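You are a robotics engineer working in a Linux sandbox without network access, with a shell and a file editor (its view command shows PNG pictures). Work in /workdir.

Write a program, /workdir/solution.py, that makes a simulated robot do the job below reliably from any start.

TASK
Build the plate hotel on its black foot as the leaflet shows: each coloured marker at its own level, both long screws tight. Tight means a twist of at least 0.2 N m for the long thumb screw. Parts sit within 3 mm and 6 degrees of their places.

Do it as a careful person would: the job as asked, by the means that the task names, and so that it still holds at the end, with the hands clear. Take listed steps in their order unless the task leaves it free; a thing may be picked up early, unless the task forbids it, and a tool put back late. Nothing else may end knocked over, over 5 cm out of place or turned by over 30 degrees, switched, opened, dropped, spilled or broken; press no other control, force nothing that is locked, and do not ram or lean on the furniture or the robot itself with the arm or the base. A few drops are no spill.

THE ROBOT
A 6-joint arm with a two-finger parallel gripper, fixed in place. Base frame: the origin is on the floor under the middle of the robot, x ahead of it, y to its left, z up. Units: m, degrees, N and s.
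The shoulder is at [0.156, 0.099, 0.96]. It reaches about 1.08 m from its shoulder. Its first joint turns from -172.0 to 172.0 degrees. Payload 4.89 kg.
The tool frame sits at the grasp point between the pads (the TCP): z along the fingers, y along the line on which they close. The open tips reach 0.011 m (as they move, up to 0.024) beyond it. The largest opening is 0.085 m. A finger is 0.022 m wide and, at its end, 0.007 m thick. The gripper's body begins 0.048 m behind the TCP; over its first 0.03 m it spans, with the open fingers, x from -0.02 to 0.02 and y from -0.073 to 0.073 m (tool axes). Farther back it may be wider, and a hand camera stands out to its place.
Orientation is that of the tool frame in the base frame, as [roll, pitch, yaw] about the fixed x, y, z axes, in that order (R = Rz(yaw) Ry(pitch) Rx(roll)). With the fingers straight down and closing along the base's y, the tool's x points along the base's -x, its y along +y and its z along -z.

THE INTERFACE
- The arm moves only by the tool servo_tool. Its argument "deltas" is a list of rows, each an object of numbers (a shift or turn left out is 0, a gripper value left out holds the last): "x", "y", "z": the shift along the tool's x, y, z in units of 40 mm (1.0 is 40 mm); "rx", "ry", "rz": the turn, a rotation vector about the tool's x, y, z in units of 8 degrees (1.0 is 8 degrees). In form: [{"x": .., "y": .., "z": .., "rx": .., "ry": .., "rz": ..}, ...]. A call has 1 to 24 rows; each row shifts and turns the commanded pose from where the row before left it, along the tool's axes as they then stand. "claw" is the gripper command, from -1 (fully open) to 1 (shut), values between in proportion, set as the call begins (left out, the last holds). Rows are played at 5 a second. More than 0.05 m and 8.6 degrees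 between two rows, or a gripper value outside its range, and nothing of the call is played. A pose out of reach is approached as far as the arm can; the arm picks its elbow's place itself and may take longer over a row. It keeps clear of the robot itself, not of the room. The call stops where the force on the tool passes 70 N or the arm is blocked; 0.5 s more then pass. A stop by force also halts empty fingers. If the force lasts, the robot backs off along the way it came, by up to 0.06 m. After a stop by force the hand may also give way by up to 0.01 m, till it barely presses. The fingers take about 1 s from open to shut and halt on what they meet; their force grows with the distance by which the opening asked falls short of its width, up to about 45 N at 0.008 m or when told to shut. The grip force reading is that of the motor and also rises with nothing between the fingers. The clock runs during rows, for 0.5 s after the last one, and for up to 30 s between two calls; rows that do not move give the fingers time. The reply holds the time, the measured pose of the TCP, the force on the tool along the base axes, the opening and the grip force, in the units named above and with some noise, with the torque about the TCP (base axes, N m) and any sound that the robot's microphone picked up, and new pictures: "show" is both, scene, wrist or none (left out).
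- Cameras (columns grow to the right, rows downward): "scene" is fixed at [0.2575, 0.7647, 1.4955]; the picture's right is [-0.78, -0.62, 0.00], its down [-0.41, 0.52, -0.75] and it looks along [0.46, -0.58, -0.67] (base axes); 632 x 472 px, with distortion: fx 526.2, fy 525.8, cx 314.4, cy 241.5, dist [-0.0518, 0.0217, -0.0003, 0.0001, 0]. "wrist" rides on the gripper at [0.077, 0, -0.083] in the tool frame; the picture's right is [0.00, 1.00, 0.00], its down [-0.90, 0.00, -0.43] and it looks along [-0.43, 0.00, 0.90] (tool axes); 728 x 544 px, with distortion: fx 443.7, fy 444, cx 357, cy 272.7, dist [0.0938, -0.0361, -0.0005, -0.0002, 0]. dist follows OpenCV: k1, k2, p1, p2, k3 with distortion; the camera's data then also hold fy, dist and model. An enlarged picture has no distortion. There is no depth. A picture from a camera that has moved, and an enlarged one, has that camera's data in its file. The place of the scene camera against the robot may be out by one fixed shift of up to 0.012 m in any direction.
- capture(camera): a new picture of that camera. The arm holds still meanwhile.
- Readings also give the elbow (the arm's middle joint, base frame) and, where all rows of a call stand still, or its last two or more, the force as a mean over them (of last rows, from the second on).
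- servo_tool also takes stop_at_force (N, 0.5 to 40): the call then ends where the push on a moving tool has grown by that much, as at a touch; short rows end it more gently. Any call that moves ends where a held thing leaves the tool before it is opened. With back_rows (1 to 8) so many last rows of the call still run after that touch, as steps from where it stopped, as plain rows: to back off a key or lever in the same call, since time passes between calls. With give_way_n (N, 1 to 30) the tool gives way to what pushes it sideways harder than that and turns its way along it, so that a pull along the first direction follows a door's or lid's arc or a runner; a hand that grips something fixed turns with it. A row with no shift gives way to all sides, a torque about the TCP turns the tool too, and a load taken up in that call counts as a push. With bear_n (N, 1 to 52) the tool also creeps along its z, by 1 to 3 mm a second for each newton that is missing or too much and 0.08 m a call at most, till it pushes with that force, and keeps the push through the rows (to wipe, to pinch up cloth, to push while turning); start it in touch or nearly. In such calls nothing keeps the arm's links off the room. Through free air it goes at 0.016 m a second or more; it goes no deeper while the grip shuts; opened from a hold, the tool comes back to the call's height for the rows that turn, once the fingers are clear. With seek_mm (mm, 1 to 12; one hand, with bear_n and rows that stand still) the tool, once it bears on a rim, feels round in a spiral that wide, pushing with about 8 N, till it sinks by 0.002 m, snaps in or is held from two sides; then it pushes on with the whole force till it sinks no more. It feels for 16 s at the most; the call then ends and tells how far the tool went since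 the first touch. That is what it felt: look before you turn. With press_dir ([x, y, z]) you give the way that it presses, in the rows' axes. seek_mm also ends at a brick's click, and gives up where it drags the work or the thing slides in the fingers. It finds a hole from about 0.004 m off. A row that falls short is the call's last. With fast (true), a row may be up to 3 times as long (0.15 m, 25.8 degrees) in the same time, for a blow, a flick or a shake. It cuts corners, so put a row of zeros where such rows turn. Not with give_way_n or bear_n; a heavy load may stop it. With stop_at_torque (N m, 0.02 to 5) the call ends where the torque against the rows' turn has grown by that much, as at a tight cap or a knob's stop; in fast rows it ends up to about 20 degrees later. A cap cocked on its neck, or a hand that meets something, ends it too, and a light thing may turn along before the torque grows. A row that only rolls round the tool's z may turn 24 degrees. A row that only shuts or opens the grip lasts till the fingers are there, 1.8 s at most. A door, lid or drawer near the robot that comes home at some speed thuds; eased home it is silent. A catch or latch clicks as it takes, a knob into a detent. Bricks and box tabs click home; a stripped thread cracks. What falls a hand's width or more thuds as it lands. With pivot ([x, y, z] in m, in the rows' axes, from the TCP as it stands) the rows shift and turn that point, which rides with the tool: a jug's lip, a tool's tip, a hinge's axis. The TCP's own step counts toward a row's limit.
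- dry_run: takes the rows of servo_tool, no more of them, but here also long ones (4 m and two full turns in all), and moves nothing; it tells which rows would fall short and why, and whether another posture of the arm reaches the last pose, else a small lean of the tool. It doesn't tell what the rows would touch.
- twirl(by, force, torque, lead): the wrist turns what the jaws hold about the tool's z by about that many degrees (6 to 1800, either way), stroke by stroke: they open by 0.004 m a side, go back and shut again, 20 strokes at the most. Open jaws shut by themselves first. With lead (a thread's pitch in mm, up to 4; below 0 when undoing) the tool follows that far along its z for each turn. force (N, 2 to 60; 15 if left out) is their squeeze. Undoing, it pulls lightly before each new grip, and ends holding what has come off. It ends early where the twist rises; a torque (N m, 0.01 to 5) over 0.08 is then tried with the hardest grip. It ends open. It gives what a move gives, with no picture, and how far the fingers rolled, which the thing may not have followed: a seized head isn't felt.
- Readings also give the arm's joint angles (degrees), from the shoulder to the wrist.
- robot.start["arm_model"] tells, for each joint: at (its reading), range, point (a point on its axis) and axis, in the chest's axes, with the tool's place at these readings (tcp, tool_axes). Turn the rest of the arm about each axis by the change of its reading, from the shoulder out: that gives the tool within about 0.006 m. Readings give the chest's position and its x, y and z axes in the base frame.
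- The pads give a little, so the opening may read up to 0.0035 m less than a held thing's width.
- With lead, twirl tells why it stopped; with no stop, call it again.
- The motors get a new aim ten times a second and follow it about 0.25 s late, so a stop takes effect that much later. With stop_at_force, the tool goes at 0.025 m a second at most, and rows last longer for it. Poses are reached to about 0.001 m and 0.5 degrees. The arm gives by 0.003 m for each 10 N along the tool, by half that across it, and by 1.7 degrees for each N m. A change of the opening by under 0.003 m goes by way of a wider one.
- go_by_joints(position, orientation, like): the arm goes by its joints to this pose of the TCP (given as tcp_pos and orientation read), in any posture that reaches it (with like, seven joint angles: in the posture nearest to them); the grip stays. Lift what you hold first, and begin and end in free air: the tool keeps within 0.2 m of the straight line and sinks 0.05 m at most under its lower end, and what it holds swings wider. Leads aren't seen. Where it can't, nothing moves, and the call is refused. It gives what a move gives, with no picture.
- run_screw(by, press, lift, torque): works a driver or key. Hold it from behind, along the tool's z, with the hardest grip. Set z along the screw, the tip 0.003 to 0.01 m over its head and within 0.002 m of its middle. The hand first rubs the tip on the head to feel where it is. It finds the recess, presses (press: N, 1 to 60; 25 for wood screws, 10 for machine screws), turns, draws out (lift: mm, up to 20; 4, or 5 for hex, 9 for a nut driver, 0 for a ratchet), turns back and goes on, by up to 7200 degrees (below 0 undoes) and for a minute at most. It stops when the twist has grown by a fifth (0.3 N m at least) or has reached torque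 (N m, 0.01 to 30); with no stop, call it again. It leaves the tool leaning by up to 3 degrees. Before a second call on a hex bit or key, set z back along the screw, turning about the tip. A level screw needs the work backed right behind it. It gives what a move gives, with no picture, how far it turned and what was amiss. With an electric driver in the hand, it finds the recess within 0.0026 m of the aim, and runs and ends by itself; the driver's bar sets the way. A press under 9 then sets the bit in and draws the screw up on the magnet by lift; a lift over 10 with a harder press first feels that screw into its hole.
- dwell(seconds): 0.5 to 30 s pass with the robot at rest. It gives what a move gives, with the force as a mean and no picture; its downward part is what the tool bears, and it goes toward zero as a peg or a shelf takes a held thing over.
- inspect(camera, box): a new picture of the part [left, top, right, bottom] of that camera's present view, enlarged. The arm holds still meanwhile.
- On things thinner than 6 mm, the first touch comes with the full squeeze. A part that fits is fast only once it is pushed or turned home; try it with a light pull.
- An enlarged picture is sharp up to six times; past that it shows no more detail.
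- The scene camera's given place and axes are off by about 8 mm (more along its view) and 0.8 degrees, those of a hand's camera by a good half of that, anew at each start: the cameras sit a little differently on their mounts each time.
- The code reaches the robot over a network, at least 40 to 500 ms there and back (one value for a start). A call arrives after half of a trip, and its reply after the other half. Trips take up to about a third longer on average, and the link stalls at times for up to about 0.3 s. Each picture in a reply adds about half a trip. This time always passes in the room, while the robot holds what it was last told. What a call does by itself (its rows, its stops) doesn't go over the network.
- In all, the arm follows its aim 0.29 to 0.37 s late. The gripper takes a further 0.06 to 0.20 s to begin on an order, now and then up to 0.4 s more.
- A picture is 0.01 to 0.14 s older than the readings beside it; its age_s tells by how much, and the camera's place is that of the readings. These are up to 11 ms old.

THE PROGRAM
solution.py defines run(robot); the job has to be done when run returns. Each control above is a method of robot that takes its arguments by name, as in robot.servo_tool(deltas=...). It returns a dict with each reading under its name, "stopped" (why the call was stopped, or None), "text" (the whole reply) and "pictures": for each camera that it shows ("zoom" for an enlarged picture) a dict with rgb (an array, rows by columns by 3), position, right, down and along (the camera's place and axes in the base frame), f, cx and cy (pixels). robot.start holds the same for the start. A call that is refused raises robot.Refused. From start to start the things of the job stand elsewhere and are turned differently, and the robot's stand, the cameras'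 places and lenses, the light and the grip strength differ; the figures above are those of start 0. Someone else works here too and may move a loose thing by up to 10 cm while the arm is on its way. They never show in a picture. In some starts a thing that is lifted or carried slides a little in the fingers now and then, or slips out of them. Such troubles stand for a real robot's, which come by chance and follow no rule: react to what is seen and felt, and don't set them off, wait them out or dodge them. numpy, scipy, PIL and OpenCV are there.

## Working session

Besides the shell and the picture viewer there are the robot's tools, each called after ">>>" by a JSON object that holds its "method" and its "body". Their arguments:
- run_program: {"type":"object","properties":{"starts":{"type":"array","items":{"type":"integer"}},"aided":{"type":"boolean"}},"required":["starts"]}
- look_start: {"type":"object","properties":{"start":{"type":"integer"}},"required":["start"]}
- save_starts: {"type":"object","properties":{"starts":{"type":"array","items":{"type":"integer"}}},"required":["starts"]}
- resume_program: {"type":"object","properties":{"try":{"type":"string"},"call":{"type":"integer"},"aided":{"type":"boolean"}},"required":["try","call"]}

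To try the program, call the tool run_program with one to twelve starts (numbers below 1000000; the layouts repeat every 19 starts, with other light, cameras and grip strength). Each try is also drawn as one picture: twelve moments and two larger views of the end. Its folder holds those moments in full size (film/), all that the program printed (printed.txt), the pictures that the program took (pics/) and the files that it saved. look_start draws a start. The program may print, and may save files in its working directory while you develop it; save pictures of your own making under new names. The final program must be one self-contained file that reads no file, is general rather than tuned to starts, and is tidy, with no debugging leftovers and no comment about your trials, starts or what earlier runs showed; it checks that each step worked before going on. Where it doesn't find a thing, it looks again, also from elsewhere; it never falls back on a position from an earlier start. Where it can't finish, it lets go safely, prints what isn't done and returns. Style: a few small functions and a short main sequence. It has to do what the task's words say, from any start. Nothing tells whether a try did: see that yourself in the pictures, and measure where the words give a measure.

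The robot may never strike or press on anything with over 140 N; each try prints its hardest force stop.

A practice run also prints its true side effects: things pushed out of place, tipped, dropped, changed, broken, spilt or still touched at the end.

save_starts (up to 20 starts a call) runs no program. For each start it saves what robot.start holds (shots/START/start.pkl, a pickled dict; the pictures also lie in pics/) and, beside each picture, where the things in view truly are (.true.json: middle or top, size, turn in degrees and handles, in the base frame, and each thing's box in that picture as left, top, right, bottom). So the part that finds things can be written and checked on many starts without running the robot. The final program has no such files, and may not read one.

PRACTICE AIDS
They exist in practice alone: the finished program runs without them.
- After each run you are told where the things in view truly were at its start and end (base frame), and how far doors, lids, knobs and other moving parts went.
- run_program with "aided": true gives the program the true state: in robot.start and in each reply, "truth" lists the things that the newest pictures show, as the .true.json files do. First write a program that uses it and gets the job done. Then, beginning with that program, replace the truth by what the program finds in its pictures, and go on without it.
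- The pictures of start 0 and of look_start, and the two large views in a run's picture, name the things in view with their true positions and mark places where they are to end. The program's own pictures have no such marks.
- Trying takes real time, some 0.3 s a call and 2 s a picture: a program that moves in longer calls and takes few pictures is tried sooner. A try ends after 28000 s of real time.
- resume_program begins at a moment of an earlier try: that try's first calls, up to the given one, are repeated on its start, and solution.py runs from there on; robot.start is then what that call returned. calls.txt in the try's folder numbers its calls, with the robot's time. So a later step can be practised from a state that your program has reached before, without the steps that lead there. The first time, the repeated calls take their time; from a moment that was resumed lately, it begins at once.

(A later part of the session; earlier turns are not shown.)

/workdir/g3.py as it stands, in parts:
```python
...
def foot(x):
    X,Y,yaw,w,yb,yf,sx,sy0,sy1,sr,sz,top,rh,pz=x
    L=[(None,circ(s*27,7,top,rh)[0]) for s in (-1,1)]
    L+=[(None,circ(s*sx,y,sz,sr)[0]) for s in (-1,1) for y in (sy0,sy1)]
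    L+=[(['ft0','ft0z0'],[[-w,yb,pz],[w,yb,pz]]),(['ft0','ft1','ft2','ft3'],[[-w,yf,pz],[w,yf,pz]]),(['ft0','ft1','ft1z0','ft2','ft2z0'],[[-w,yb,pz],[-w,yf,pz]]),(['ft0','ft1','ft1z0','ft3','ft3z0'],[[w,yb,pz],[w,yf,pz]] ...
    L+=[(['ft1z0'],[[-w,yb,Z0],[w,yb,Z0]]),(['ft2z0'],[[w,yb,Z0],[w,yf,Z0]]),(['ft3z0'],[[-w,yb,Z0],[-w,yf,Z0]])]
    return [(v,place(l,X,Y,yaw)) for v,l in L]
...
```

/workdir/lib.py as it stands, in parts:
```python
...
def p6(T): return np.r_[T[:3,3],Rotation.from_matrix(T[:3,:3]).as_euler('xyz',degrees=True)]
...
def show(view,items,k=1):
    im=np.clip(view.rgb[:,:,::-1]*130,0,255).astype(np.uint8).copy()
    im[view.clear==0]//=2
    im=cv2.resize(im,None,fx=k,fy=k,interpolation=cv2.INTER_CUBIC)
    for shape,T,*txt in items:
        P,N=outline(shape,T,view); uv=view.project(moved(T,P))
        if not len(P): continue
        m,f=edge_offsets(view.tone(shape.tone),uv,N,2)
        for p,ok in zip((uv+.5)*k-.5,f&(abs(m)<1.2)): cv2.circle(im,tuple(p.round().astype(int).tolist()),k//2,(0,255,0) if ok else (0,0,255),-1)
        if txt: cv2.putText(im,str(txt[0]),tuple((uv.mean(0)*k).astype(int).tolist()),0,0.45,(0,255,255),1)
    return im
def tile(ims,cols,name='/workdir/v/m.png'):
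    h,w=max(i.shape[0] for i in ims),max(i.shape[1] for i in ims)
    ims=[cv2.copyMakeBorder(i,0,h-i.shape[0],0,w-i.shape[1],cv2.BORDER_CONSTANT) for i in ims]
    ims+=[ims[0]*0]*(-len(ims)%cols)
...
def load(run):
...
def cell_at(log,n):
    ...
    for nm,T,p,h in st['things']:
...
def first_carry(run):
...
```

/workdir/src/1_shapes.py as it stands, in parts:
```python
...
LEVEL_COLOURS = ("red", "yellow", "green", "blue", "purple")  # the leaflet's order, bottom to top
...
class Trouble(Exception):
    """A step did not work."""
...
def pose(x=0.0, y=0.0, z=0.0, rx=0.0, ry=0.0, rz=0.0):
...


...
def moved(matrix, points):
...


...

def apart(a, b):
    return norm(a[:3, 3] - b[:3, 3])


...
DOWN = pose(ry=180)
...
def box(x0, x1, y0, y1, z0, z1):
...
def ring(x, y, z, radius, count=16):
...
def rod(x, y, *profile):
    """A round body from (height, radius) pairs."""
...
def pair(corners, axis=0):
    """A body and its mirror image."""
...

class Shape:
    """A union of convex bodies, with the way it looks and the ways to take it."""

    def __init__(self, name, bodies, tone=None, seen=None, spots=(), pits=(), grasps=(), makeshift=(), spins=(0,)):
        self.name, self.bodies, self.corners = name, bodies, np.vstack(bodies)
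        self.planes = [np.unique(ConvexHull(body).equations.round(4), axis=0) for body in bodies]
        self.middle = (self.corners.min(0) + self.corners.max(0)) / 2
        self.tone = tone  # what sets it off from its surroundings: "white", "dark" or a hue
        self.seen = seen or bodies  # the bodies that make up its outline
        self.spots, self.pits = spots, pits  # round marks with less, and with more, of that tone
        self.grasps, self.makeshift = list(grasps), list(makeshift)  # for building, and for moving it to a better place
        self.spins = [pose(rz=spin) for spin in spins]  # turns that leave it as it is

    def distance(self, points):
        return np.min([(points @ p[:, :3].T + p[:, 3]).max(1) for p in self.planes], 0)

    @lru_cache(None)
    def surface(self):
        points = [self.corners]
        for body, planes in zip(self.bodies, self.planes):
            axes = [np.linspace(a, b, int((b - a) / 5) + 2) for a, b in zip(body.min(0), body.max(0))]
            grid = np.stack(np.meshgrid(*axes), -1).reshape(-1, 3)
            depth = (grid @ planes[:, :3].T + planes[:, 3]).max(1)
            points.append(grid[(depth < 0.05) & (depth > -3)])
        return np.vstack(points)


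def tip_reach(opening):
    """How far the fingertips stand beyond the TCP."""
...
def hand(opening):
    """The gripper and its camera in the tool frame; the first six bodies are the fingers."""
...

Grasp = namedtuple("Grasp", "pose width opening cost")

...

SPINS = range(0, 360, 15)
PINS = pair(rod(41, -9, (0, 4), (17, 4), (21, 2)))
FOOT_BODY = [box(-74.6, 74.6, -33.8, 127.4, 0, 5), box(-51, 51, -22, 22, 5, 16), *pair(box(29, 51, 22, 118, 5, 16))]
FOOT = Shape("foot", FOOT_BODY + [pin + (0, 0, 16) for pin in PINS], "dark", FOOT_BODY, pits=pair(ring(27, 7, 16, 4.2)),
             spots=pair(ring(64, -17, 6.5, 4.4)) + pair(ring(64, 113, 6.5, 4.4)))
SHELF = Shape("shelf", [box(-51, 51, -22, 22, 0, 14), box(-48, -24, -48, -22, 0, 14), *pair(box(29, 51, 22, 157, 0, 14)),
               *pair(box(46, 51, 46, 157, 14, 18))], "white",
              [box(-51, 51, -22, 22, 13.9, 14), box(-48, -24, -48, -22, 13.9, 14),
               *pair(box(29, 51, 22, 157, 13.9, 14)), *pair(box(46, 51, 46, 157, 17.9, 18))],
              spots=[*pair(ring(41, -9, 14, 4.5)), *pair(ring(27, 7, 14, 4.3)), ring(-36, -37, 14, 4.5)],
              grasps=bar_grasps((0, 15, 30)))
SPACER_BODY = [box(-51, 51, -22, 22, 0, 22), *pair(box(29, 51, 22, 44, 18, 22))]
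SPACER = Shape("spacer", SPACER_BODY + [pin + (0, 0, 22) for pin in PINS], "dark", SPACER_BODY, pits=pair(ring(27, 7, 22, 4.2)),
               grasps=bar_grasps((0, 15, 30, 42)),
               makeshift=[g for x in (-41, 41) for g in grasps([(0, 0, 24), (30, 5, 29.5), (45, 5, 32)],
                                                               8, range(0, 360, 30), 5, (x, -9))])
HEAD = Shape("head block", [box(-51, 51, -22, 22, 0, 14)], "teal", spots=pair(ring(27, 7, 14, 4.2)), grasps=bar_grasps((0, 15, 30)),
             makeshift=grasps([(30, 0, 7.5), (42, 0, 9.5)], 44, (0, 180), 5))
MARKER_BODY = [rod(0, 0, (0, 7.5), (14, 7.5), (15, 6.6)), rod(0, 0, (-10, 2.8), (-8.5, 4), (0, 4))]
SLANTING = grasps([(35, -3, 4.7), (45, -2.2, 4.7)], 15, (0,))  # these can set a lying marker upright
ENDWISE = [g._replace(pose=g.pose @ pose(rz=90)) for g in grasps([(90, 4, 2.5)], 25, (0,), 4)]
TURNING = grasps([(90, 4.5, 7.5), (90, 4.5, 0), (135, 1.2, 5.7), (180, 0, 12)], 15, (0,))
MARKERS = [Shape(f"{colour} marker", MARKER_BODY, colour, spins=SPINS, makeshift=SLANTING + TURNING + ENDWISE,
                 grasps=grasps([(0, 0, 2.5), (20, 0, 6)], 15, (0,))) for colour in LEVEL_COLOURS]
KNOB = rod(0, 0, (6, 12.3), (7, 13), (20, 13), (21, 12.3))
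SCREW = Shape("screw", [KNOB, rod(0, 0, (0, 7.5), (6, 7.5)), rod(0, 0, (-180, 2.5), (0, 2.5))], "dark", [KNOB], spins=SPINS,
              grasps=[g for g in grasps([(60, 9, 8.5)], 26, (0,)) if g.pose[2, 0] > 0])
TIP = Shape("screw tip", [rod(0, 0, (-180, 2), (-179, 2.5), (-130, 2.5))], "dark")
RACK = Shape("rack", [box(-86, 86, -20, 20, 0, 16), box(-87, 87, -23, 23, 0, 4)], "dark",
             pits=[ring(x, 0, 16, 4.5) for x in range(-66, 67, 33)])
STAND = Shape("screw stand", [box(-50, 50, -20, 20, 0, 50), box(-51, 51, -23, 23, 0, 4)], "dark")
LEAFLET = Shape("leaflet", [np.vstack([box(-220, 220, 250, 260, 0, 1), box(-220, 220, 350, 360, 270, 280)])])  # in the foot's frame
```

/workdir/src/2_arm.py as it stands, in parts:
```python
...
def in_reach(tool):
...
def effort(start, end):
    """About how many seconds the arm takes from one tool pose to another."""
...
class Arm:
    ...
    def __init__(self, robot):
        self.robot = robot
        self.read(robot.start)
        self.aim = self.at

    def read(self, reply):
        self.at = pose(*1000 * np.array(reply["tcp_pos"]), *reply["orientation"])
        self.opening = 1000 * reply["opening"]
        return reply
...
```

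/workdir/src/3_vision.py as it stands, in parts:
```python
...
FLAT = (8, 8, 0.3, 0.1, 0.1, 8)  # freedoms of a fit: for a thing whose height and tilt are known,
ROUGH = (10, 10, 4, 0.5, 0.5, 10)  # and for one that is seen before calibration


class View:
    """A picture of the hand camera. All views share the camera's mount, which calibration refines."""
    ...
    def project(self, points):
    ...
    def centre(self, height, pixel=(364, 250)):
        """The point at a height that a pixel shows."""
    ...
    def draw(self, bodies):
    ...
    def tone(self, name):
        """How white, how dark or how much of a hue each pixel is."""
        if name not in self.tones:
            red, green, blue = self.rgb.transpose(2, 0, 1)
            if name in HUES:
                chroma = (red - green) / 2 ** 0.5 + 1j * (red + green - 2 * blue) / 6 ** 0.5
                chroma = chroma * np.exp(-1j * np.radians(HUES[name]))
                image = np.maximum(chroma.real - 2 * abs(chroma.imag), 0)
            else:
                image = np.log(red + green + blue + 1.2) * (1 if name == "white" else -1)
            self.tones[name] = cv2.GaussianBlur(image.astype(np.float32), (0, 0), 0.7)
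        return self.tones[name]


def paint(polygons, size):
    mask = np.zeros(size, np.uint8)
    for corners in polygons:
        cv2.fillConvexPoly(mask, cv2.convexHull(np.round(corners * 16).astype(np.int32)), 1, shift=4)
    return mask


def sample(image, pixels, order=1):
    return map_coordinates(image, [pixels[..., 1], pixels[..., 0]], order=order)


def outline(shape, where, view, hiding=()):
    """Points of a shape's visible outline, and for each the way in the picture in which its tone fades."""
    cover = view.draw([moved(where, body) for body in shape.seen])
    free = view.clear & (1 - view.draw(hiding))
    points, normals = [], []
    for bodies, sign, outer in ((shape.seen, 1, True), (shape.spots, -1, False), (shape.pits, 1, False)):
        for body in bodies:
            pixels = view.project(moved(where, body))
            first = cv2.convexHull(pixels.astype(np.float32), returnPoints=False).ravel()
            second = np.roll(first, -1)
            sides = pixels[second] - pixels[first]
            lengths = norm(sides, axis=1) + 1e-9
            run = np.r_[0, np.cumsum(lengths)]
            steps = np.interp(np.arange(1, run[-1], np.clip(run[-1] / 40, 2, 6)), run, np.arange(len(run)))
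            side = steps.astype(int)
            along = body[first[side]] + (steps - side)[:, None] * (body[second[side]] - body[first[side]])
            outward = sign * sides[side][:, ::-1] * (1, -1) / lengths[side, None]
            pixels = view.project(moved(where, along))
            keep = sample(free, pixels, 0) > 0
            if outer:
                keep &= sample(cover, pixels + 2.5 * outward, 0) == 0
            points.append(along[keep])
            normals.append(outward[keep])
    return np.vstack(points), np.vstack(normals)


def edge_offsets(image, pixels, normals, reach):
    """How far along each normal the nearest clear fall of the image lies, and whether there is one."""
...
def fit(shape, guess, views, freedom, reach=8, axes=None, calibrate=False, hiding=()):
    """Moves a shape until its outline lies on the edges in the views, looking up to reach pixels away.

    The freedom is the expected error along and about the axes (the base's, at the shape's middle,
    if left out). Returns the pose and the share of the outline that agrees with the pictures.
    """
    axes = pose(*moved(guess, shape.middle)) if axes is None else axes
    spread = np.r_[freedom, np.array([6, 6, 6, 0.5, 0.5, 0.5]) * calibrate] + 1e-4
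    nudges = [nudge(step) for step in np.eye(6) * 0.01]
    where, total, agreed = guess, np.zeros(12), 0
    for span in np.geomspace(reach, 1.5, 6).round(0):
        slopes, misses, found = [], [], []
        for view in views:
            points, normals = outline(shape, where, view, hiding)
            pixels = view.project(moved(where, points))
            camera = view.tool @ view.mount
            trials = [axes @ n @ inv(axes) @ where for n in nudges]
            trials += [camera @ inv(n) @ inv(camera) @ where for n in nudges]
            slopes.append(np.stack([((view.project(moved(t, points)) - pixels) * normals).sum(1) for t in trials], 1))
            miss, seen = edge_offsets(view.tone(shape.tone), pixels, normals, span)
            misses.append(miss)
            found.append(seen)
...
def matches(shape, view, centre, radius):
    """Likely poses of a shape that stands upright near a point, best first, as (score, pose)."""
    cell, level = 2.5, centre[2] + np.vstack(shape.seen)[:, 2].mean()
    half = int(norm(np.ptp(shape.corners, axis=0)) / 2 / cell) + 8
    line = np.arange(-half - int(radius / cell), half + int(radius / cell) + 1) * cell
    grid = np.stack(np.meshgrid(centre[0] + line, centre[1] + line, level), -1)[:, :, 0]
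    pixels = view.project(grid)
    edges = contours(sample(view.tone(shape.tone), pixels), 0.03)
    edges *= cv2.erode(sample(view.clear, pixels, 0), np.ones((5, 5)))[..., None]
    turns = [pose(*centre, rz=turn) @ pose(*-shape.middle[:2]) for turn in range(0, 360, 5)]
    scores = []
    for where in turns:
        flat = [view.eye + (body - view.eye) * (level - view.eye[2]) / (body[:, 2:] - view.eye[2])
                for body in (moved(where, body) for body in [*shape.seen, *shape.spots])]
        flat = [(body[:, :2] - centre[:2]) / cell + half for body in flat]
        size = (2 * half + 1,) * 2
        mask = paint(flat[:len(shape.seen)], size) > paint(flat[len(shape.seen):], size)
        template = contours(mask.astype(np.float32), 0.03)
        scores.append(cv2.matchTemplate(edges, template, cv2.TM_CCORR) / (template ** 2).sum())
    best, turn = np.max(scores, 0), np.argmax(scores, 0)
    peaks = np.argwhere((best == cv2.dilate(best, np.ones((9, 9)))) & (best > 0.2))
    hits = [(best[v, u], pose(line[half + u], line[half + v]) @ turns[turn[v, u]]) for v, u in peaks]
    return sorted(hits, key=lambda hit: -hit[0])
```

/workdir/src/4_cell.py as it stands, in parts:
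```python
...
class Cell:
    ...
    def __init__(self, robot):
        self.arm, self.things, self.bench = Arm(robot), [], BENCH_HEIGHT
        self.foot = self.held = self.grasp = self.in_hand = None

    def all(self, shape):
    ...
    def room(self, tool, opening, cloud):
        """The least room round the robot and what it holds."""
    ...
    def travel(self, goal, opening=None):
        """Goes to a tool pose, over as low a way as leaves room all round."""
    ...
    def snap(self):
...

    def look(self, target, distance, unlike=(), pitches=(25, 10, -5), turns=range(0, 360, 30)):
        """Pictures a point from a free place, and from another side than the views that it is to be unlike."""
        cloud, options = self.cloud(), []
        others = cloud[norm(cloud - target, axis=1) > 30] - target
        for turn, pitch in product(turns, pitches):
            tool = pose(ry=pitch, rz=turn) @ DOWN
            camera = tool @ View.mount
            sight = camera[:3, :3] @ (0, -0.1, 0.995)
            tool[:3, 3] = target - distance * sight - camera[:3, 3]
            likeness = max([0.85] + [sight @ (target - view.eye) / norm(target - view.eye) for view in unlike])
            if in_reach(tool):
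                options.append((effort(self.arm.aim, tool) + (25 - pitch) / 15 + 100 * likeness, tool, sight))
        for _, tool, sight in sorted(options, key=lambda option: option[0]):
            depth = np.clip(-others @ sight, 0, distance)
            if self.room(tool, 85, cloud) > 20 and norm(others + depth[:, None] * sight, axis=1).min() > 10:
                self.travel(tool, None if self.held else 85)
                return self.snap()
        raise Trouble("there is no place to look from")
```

View /workdir/v/m.png

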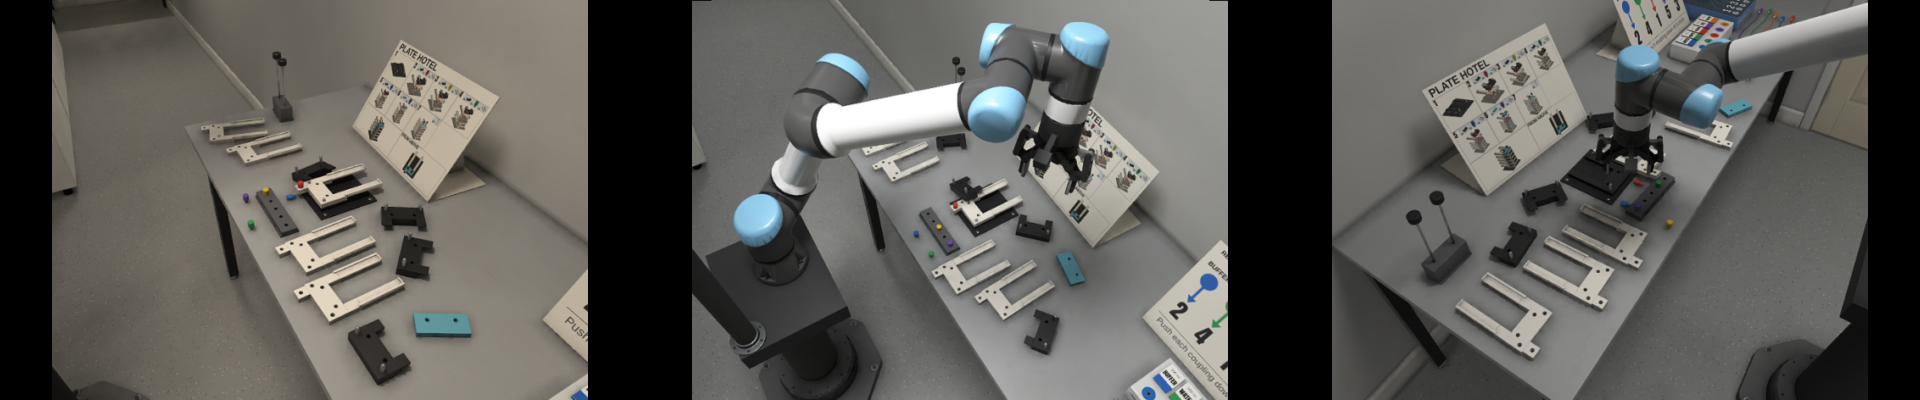

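```bash
cd /workdir && cat > t3.py <<'E'
from lib import *
for s in (190,191,193,196,197,199,200,201,202,205,207):
    log,es,mk=load(f'017_start{s}'); n=first_carry(f'017_start{s}'); c=cell_at(log,n)
    acc={k:[] for k in ('spacer','shelf','foot','rack','head block','bench')}; teal=[]
    for i,(m,e) in enumerate(es):
        if m>=n: break
        v=mk(i); g=v.rgb.mean(2)
        allm=v.draw([moved(t.pose,b) for t in c.things for b in t.shape.bodies])
        bench=v.draw([moved(c.foot.pose,box(-500,600,-200,240,0,.1))])&(1-cv2.dilate(allm,np.ones((9,9))))&v.clear
        acc['bench'].append(g[bench>0])
        for t in c.things:
            if t.shape.name in acc:
                mk_=cv2.erode(v.draw([moved(t.pose,b) for b in t.shape.seen]),np.ones((3,3)))&v.clear
                acc[t.shape.name].append(g[mk_>0] if t.shape is not HEAD else v.tone('teal')[mk_>0])
    np.set_printoptions(precision=2)
    print(s,*[f"{k[:5]} {np.percentile(np.concatenate(a),[1,10,50,90,99] if k=='bench' else [10,50,90])}" for k,a in acc.items()])
E
python3 t3.py
```

```text
190 space [0.18 0.34 0.45] shelf [1.11 1.79 2.31] foot [0.19 0.37 0.63] rack [0.34 0.84 1.03] head  [0.29 0.41 0.46] bench [0.57 0.87 1.2  1.51 1.73]
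191 space [0.22 0.35 0.48] shelf [1.08 1.76 2.21] foot [0.23 0.38 0.53] rack [0.4  0.81 1.01] head  [0.21 0.38 0.46] bench [0.65 0.88 1.17 1.5  1.65]
193 space [0.21 0.35 0.48] shelf [1.2  1.8  2.29] foot [0.23 0.41 0.63] rack [0.41 0.8  1.09] head  [0.25 0.29 0.45] bench [0.6  0.83 1.17 1.49 1.61]
196 space [0.27 0.39 0.52] shelf [1.22 1.79 2.19] foot [0.25 0.42 0.68] rack [0.42 0.77 1.06] head  [0.23 0.3  0.46] bench [0.59 0.83 1.18 1.47 1.71]
197 space [0.17 0.31 0.41] shelf [1.17 1.77 2.58] foot [0.17 0.36 0.66] rack [0.32 0.81 1.08] head  [0.35 0.44 0.47] bench [0.55 0.81 1.21 1.66 2.22]
199 space [0.24 0.37 0.47] shelf [1.22 1.76 2.23] foot [0.24 0.4  0.68] rack [0.42 0.84 1.04] head  [0.25 0.36 0.44] bench [0.64 0.9  1.2  1.51 1.69]
200 space [0.21 0.36 0.44] shelf [1.24 1.75 2.25] foot [0.22 0.41 0.66] rack [0.43 0.78 1.11] head  [0.27 0.4  0.46] bench [0.67 0.87 1.15 1.57 1.8 ]
201 space [0.19 0.35 0.47] shelf [1.16 1.77 2.47] foot [0.23 0.41 0.67] rack [0.4  0.86 1.16] head  [0.18 0.37 0.44] bench [0.58 0.85 1.17 1.58 1.97]
202 space [0.25 0.35 0.45] shelf [1.28 1.8  2.29] foot [0.24 0.42 0.63] rack [0.44 0.8  1.11] head  [0.29 0.39 0.45] bench [0.53 0.84 1.15 1.49 1.87]
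205 space [0.23 0.36 0.5 ] shelf [1.26 1.83 2.28] foot [0.23 0.38 0.58] rack [0.38 0.79 1.02] head  [0.27 0.36 0.38] bench [0.54 0.8  1.18 1.53 1.75]
207 space [0.21 0.35 0.45] shelf [1.17 1.72 2.21] foot [0.24 0.43 0.64] rack [0.39 0.8  1.14] head  [0.27 0.35 0.48] bench [0.61 0.84 1.17 1.5  1.84]
```

```bash
cd /workdir && python3 -c "
import cv2,glob,numpy as np
from lib import *
ims=[]
for s,i in ((191,-3),(196,-3),(199,-2),(199,-4)):
    f=sorted(glob.glob(f'runs/017_start{s}/pics/*wrist.png'))[i]; ims.append(cv2.imread(f))
tile(ims,2)
"
```

```text
(no output)
```

View /workdir/v/m.png

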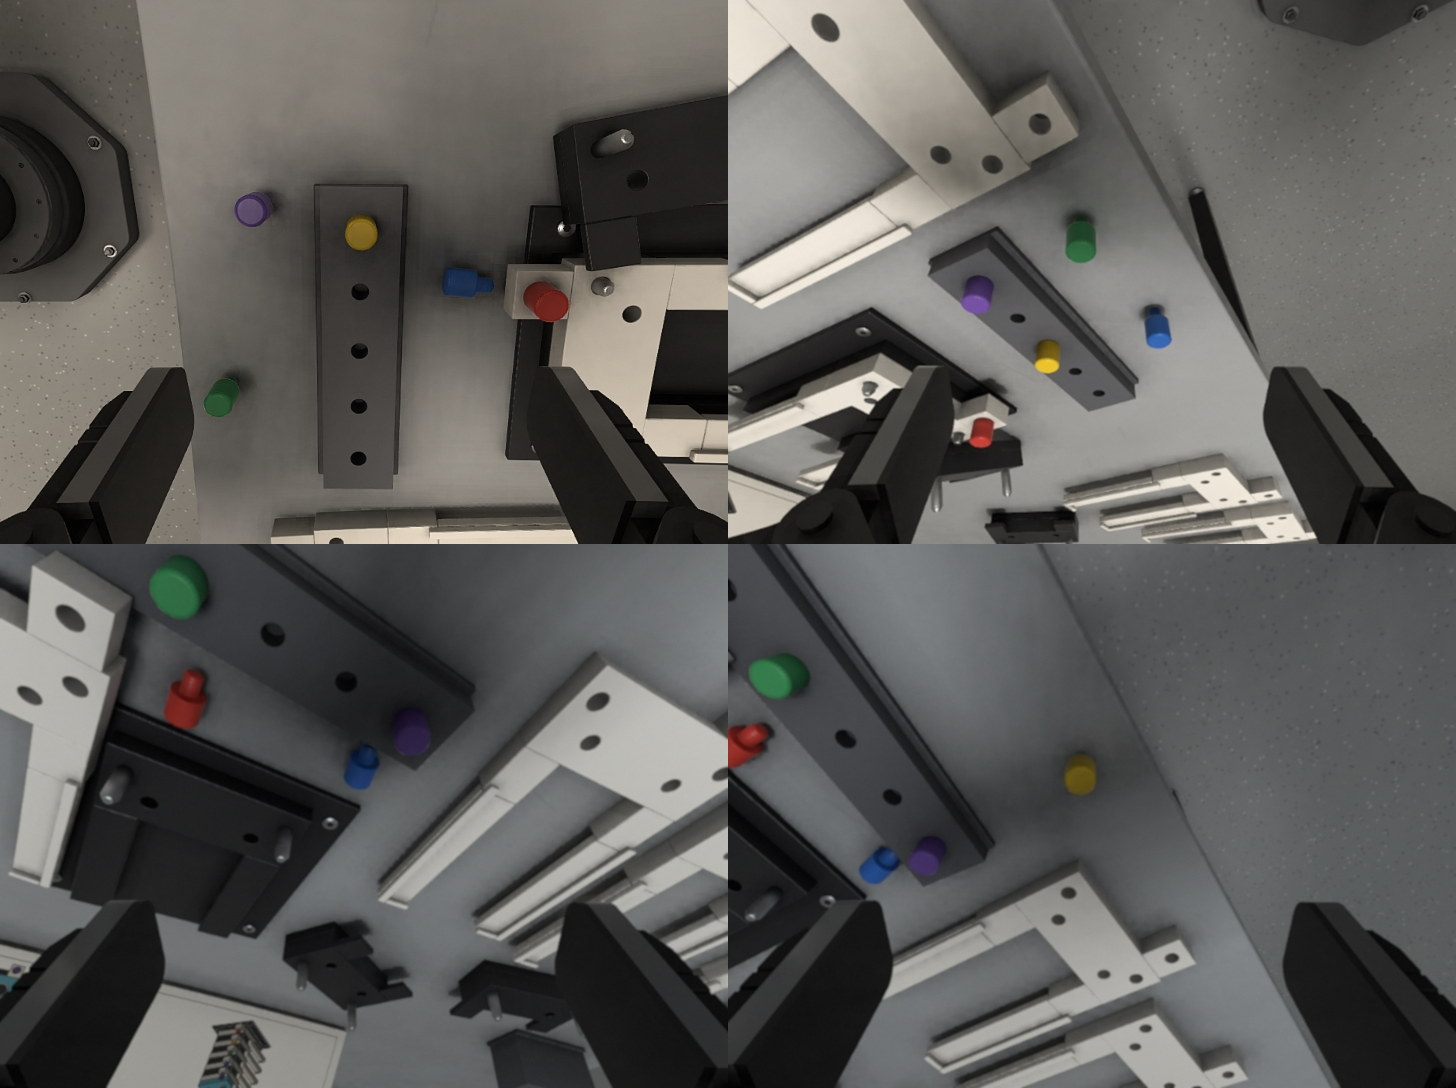

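```bash
cd /workdir && cat > t3.py <<'E'
from lib import *
np.set_printoptions(precision=3)
ims=[]
for s in (190,191,196,197,199,201,207):
    log,es,mk=load(f'017_start{s}'); n=first_carry(f'017_start{s}'); c=cell_at(log,n)
    acc={k:[] for k in ('shelf','side','bench')}
    for i,(m,e) in enumerate(es):
        if m>=n: break
        v=mk(i); rgb=cv2.GaussianBlur(v.rgb.astype(np.float32),(0,0),1.5); g=rgb.mean(2); w=(rgb[...,0]-rgb[...,2])/g
        F=np.dstack([np.log(g),w])
        allm=v.draw([moved(t.pose,b) for t in c.things for b in t.shape.bodies])
        bench=v.draw([moved(c.foot.pose,box(-500,600,-200,240,0,.1))])&(1-cv2.dilate(allm,np.ones((9,9))))&v.clear
        acc['bench'].append(F[bench>0])
        top=v.draw([moved(t.pose,b) for t in c.all(SHELF) for b in t.shape.seen]); al=v.draw([moved(t.pose,b) for t in c.all(SHELF) for b in t.shape.bodies])
        acc['shelf'].append(F[(cv2.erode(top,np.ones((3,3)))&v.clear)>0]); acc['side'].append(F[(cv2.erode(al,np.ones((3,3)))&(1-top)&v.clear)>0])
        if i in (3,6) and s in (191,197,199): ims.append(np.hstack([np.clip(128+w*900,0,255),np.clip(g*100,0,255)]).astype(np.uint8)[::2,::2])
    print(s,*[f"{k[:5]} {np.percentile(np.concatenate(a)[:,1],[1,10,50,90,99] if k=='bench' else [10,50,90])}" for k,a in acc.items()])
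tile(ims,2)
E
python3 t3.py
```

```text
190 shelf [0.049 0.056 0.073] side [0.027 0.067 0.087] bench [-0.022 -0.015 -0.007  0.003  0.018]
191 shelf [0.034 0.045 0.072] side [0.021 0.061 0.09 ] bench [-0.029 -0.02  -0.009  0.002  0.024]
196 shelf [0.005 0.05  0.068] side [0.018 0.059 0.083] bench [-0.026 -0.017 -0.008  0.005  0.023]
197 shelf [0.061 0.074 0.088] side [0.013 0.064 0.091] bench [-0.036 -0.016 -0.005  0.007  0.022]
199 shelf [0.058 0.065 0.081] side [0.017 0.063 0.083] bench [-0.018 -0.011 -0.004  0.006  0.033]
201 shelf [0.056 0.065 0.087] side [0.014 0.066 0.092] bench [-0.027 -0.018 -0.005  0.015  0.081]
207 shelf [0.052 0.062 0.083] side [0.021 0.064 0.088] bench [-0.022 -0.015 -0.006  0.007  0.042]
```

View /workdir/v/m.png

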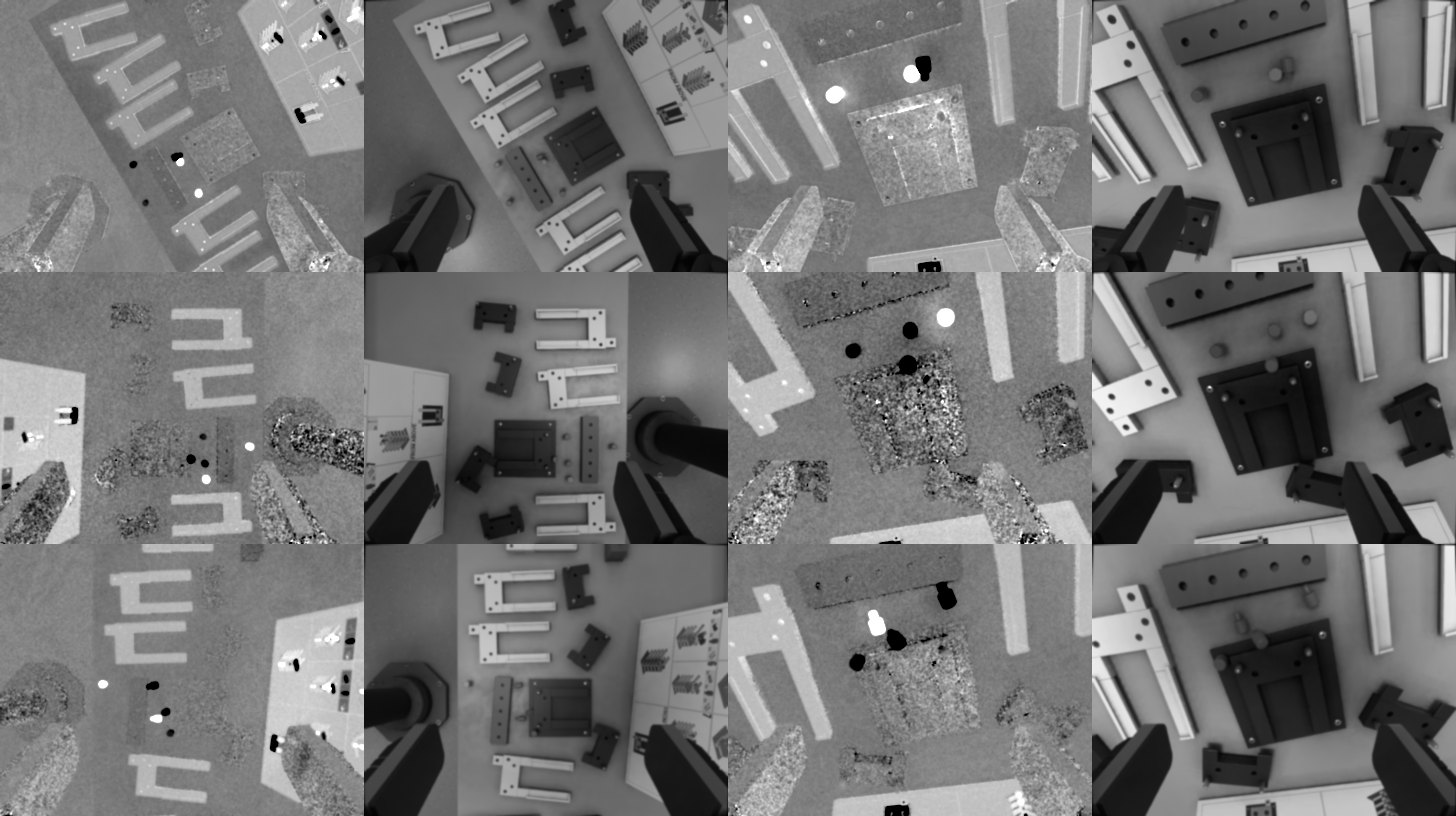

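```bash
cd /workdir && rm -rf src_v1 && cp -r src src_v2 && python3 - <<'E'
import re
p='src/1_shapes.py'; s=open(p).read()
a=s.index('class Shape:'); b=s.index('    def distance(self')
s=s[:a]+'''# What sets a thing off from its surroundings, the bodies that make up its outline,
# and round marks on it with less and with more of that tone.
Look = namedtuple("Look", "tone bodies spots pits", defaults=((), ()))


class Shape:
    """A union of convex bodies, with its look when upright and when tumbled."""

    def __init__(self, name, bodies, look=None, tumbled=None, spins=(0,)):
        self.name, self.bodies, self.corners = name, bodies, np.vstack(bodies)
        self.planes = [np.unique(ConvexHull(body).equations.round(4), axis=0) for body in bodies]
        self.middle = (self.corners.min(0) + self.corners.max(0)) / 2
        self.look = look or Look(None, bodies)
        self.tumbled = tumbled or self.look
        self.spins = [pose(rz=spin) for spin in spins]  # turns that leave it as it is

    def look_in(self, where):
        return self.look if where[2, 2] > 0.8 else self.tumbled

'''+s[b:]
a=s.index('Grasp = namedtuple')
s=s[:a]+'''SPINS = range(0, 360, 15)
PINS = pair(rod(41, -9, (0, 4), (17, 4), (21, 2)))
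FOOT_BODY = [box(-74.6, 74.6, -33.8, 127.4, 0, 5), box(-51, 51, -22, 22, 5, 16), *pair(box(29, 51, 22, 118, 5, 16))]
FOOT = Shape("foot", FOOT_BODY + [pin + (0, 0, 16) for pin in PINS],
             Look("dark", FOOT_BODY, pair(ring(64, -17, 6.5, 4.4)) + pair(ring(64, 113, 6.5, 4.4)),
                  pair(ring(27, 7, 16, 4.2))))
SHELF_BODY = [box(-51, 51, -22, 22, 0, 14), box(-48, -24, -48, -22, 0, 14), *pair(box(29, 51, 22, 157, 0, 14)),
              *pair(box(46, 51, 46, 157, 14, 18))]
SHELF = Shape("shelf", SHELF_BODY,
              Look("white", [body[1::2] for body in SHELF_BODY],
                   [*pair(ring(41, -9, 14, 4.5)), *pair(ring(27, 7, 14, 4.3)), ring(-36, -37, 14, 4.5)]),
              Look("cream", SHELF_BODY))
SPACER_BODY = [box(-51, 51, -22, 22, 0, 22), *pair(box(29, 51, 22, 44, 18, 22))]
SPACER = Shape("spacer", SPACER_BODY + [pin + (0, 0, 22) for pin in PINS],
               Look("dark", SPACER_BODY, (), pair(ring(27, 7, 22, 4.2))), Look("dark", SPACER_BODY))
HEAD_BODY = [box(-51, 51, -22, 22, 0, 14)]
HEAD = Shape("head block", HEAD_BODY, Look("teal", HEAD_BODY, pair(ring(27, 7, 14, 4.2))), Look("teal", HEAD_BODY))
MARKER_BODY = [rod(0, 0, (0, 7.5), (14, 7.5), (15, 6.6)), rod(0, 0, (-10, 2.8), (-8.5, 4), (0, 4))]
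MARKERS = [Shape(f"{colour} marker", MARKER_BODY, Look(colour, MARKER_BODY), spins=SPINS) for colour in LEVEL_COLOURS]
KNOB = rod(0, 0, (6, 12.3), (7, 13), (20, 13), (21, 12.3))
SCREW_BODY = [KNOB, rod(0, 0, (0, 7.5), (6, 7.5)), rod(0, 0, (-180, 2.5), (0, 2.5))]
SCREW = Shape("screw", SCREW_BODY, Look("dark", [KNOB]), Look("dark", SCREW_BODY), SPINS)
TIP_BODY = [rod(0, 0, (-180, 2), (-179, 2.5), (-130, 2.5))]
TIP = Shape("screw tip", TIP_BODY, Look("dark", TIP_BODY))
RACK_BODY = [box(-86, 86, -20, 20, 0, 16), box(-87, 87, -23, 23, 0, 4)]
RACK = Shape("rack", RACK_BODY, Look("dark", RACK_BODY, (), [ring(x, 0, 16, 4.5) for x in range(-66, 67, 33)]))
STAND_BODY = [box(-50, 50, -20, 20, 0, 50), box(-51, 51, -23, 23, 0, 4)]
STAND = Shape("screw stand", STAND_BODY, Look("dark", STAND_BODY))

# These two are given in the foot's frame.
LEAFLET_BODY = [np.vstack([box(-220, 220, 250, 260, 0, 1), box(-220, 220, 350, 360, 270, 280)])]
LEAFLET = Shape("leaflet", LEAFLET_BODY, Look("cream", LEAFLET_BODY))
WORK_AREA = box(-640, 700, -215, 330, 0, 0)


# ---------------------------------------------------------------- ways to take things

Grasp = namedtuple("Grasp", "pose width opening cost")

# The grasps to build with, more for bringing a thing to a better place, and the stances
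# to leave it in on the bench, best first, each with the grasps that lead on from there.
Handling = namedtuple("Handling", "usual makeshift rests")


def grasps(tips, width, turns=(0,), cost=0, at=pose()):
    """Grasps round the origin of a frame, with the fingertips at (lean, ahead, height) for each turn of the hand."""
    return [Grasp(at @ pose(rz=turn) @ pose(-side * ahead, 0, height, ry=side * lean) @ DOWN
                  @ pose(z=-tip_reach(width)), width, width + play, cost + lean / 10 + (12 - play) / 2)
            for (lean, ahead, height), turn, play in product(tips, turns, (12, 6))
            for side in ((1, -1) if lean else (1,))]


def bar_grasps(leans, width, frames, cost=0):
    """Grasps that reach nearly down to the level of a frame."""
    tips = [(lean, 0, 2 + 11 * np.sin(np.radians(lean))) for lean in leans]
    return [grasp for at in frames for grasp in grasps(tips, width, (0, 180), cost + abs(at[0, 3]) / 5, at)]


def block_handling(thickness, leans, extra=()):
    usual = bar_grasps(leans, 44, [pose(x) for x in (0, -10, 10)])
    slanting = bar_grasps([45], 44, [pose()], 3)
    from_below = bar_grasps((0, 25, 45), 44, [pose(z=thickness, ry=180)], 5)
    edgewise = bar_grasps((0, 25, 45), thickness, [pose(0, y, thickness / 2, rx=9 * y) for y in (-10, 10)], 5)
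    rests = [(pose(), usual[:2]), (pose(z=51, ry=90), slanting), (pose(z=51, ry=-90), slanting)]
    return Handling(usual, slanting + from_below + edgewise + list(extra), rests)


BY_ARM = bar_grasps((0, 25, 45), 22, [pose(x, y, rz=90) for x, y in product((-40, 40), (65, 120))])
BY_PIN = [grasp for x in (-41, 41)
          for grasp in grasps([(0, 0, 24), (30, 5, 29.5), (45, 5, 32)], 8, range(0, 360, 30), 5, pose(x, -9))]
RAISING = grasps([(35, -3, 4.7), (45, -2.2, 4.7)], 15)  # these turn a lying marker upright
TIPPING = grasps([(125, 3, 4.6)], 15)  # and these lay one down that stands on its head
SHIFTING = grasps([(90, 4.5, 13), (90, 4.5, 7.5), (90, 4.5, 0), (90, 2.5, 7.5), (180, 0, 12)], 15)
ENDWISE = [grasp._replace(pose=grasp.pose @ pose(rz=90)) for grasp in grasps([(90, 4, 2.5)], 25, cost=4)]
MARKER_HANDLING = Handling(grasps([(0, 0, 2.5), (20, 0, 6)], 15), RAISING + TIPPING + SHIFTING + ENDWISE,
                           [(pose(z=7.5, ry=90), RAISING), (pose(z=15, ry=180), TIPPING)])
BY_KNOB = [grasp for grasp in grasps([(60, 9, 8.5), (60, 4.5, 11)], 26) if grasp.pose[2, 0] > 0]
HANDLING = {SHELF: block_handling(14, (0, 15, 30), BY_ARM), SPACER: block_handling(22, (0, 15, 30, 42), BY_PIN),
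            HEAD: block_handling(14, (0, 15, 30)), SCREW: Handling(BY_KNOB[:2], BY_KNOB[2:], []),
            **dict.fromkeys(MARKERS, MARKER_HANDLING)}
'''
s=s.replace('''def apart(a, b):''','''def backed(tool, distance):
    """A tool pose drawn back that far, as nearly upward as the pads let it."""
    up = (0, 0, 1) - tool[2, 1] * tool[:3, 1]
    return pose(*distance * up / max(norm(up), 0.01)) @ tool


def apart(a, b):''')
open(p,'w').write(s)

p='src/2_arm.py'; s=open(p).read()
s=s.replace('''            self.aim = self.at

    def feel''','''            self.aim = self.at
        if apart(self.at, goal) > 3:
            raise Trouble("the arm fell short of its aim")

    def feel''')
open(p,'w').write(s)

p='src/3_vision.py'; s=open(p).read()
s=s.replace('''ROUGH = (10, 10, 4, 0.5, 0.5, 10)  # and for one that is seen before calibration
''','''ROUGH = (10, 10, 4, 0.5, 0.5, 10)  # for one that is seen before calibration,
FREE = (6, 6, 6, 8, 8, 8)  # and for one that may lie any way
''')
s=s.replace('''        """How white, how dark or how much of a hue each pixel is."""''','''        """How white, how dark, how creamy or how much of a hue each pixel is."""''')
s=s.replace('''            else:
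                image = np.log(red''','''            elif name == "cream":
                image = 3 * cv2.GaussianBlur((red - blue) * (green > 0.6), (0, 0), 1)
            else:
                image = np.log(red''')
s=s.replace('''        return self.tones[name]

''','''        return self.tones[name]

    def patch(self, name):
        """The pixels that have a tone."""
        return (self.tone(name) > dict(dark=-1.05, cream=0.1).get(name, 0.13)) & (self.clear > 0)

    def depth(self, points):
        """For each pixel, the distance to the nearest of the surface points that cover it."""
        depth, pixels = np.full(self.clear.shape, 9999, np.float32), self.project(points).round().astype(int)
        inside = ((pixels >= 0) & (pixels < depth.shape[::-1])).all(1)
        np.minimum.at(depth, tuple(pixels[inside].T[::-1]), norm(points[inside] - self.eye, axis=1))
        return cv2.erode(depth, np.ones((7, 7)))

''')
s=s.replace('''def outline(shape, where, view, hiding=()):
    """Points of a shape's visible outline, and for each the way in the picture in which its tone fades."""
    cover = view.draw([moved(where, body) for body in shape.seen])''','''def outline(look, where, view, hiding=()):
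    """Points of a thing's visible outline, and for each the way in the picture in which its tone fades."""
    cover = view.draw([moved(where, body) for body in look.bodies])''')
s=s.replace('((shape.seen, 1, True), (shape.spots, -1, False), (shape.pits, 1, False))','((look.bodies, 1, True), (look.spots, -1, False), (look.pits, 1, False))')
s=s.replace('''    where, total, agreed = guess, np.zeros(12), 0
''','''    look, where, total, agreed = shape.look_in(guess), guess, np.zeros(12), 0
''')
s=s.replace('outline(shape, where, view, hiding)','outline(look, where, view, hiding)').replace('edge_offsets(view.tone(shape.tone)','edge_offsets(view.tone(look.tone)')
s=s.replace('''    cell, level = 2.5, centre[2] + np.vstack(shape.seen)[:, 2].mean()''','''    look = shape.look
    cell, level = 2.5, centre[2] + np.vstack(look.bodies)[:, 2].mean()''')
s=s.replace('view.tone(shape.tone)','view.tone(look.tone)').replace('[*shape.seen, *shape.spots]','[*look.bodies, *look.spots]').replace('len(shape.seen)','len(look.bodies)')
open(p,'w').write(s)

p='src/4_cell.py'; s=open(p).read()
a=s.index('    def look(self')
s=s[:a]+'''    def look(self, target, distance, unlike=(), slant=0, turn=None):
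        """Pictures a point from a free place, as wished if it can be, and unlike the given views."""
        cloud, options = self.cloud(), []
        for lean, yaw, zoom in product(range(-15, 46, 15), range(0, 360, 30), (1, 0.8, 1.3, 1.7)):
            tool = pose(ry=25 - lean, rz=yaw) @ DOWN
            camera = tool @ View.mount
            sight = camera[:3, :3] @ (0, -0.1, 0.995)
            tool[:3, 3] = target - zoom * distance * sight - camera[:3, 3]
            likeness = max([0.85] + [sight @ (target - view.eye) / norm(target - view.eye) for view in unlike])
            turned = 0 if turn is None else abs((yaw - turn + 180) % 360 - 180)
            if in_reach(tool):
                cost = abs(lean - slant) / 8 + turned / 8 + 30 * abs(zoom - 1) + 100 * likeness
                options.append((cost + effort(self.arm.aim, tool), tool, sight))
        others = cloud[norm(cloud - target, axis=1) > 30] - target
        for leeway, (_, tool, sight) in product((10, 0), sorted(options, key=lambda option: option[0])):
            along = np.clip(-others @ sight, 0, distance)
            if norm(others + along[:, None] * sight, axis=1).min() >= leeway and self.room(tool, 85, cloud) > 20:
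                self.travel(tool, None if self.held else 85)
                return self.snap()
        raise Trouble("there is no place to look from")


'''
s=s.replace('self.foot = self.held = self.grasp = self.in_hand = None','self.foot = self.sought = self.held = self.grasp = self.in_hand = None')
open(p,'w').write(s)
E
python3 -c "
from lib import *
print(SHELF_BODY[0][1::2]); print({k.name:(len(h.usual),len(h.makeshift)) for k,h in HANDLING.items()})
for g in HANDLING[SPACER].makeshift[28:52:4]: print(p6(g.pose), g.pose[:3,2], g.pose[:3,1], g.width)"
```

```text
[[-51. -22.  14.]
 [-51.  22.  14.]
 [ 51. -22.  14.]
 [ 51.  22.  14.]]
{'shelf': (60, 148), 'spacer': (84, 308), 'head block': (60, 68), 'screw': (2, 2), 'red marker': (6, 36), 'yellow marker': (6, 36), 'green marker': (6, 36), 'blue marker': (6, 36), 'purple marker': (6, 36)}
[ -0.  16.  11. -90.   0. 180.] [ 0. -1. -0.] [ 0.  0. -1.] 22
[ 10.1  18.4  11.  -90.    0.  155. ] [-0.4 -0.9 -0. ] [ 0.  0. -1.] 22
[-10.1  18.4  11.   90.   -0.   25. ] [ 0.4 -0.9 -0. ] [-0. -0.  1.] 22
[ 16.9  16.7  11.  -90.   -0.  135. ] [-0.7 -0.7 -0. ] [ 0.  0. -1.] 22
[-16.9  16.7  11.   90.   -0.   45. ] [ 0.7 -0.7 -0. ] [-0. -0.  1.] 22
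[  -0.  -16.   11.   90.    0. -180.] [ 0.  1. -0.] [0. 0. 1.] 22
```

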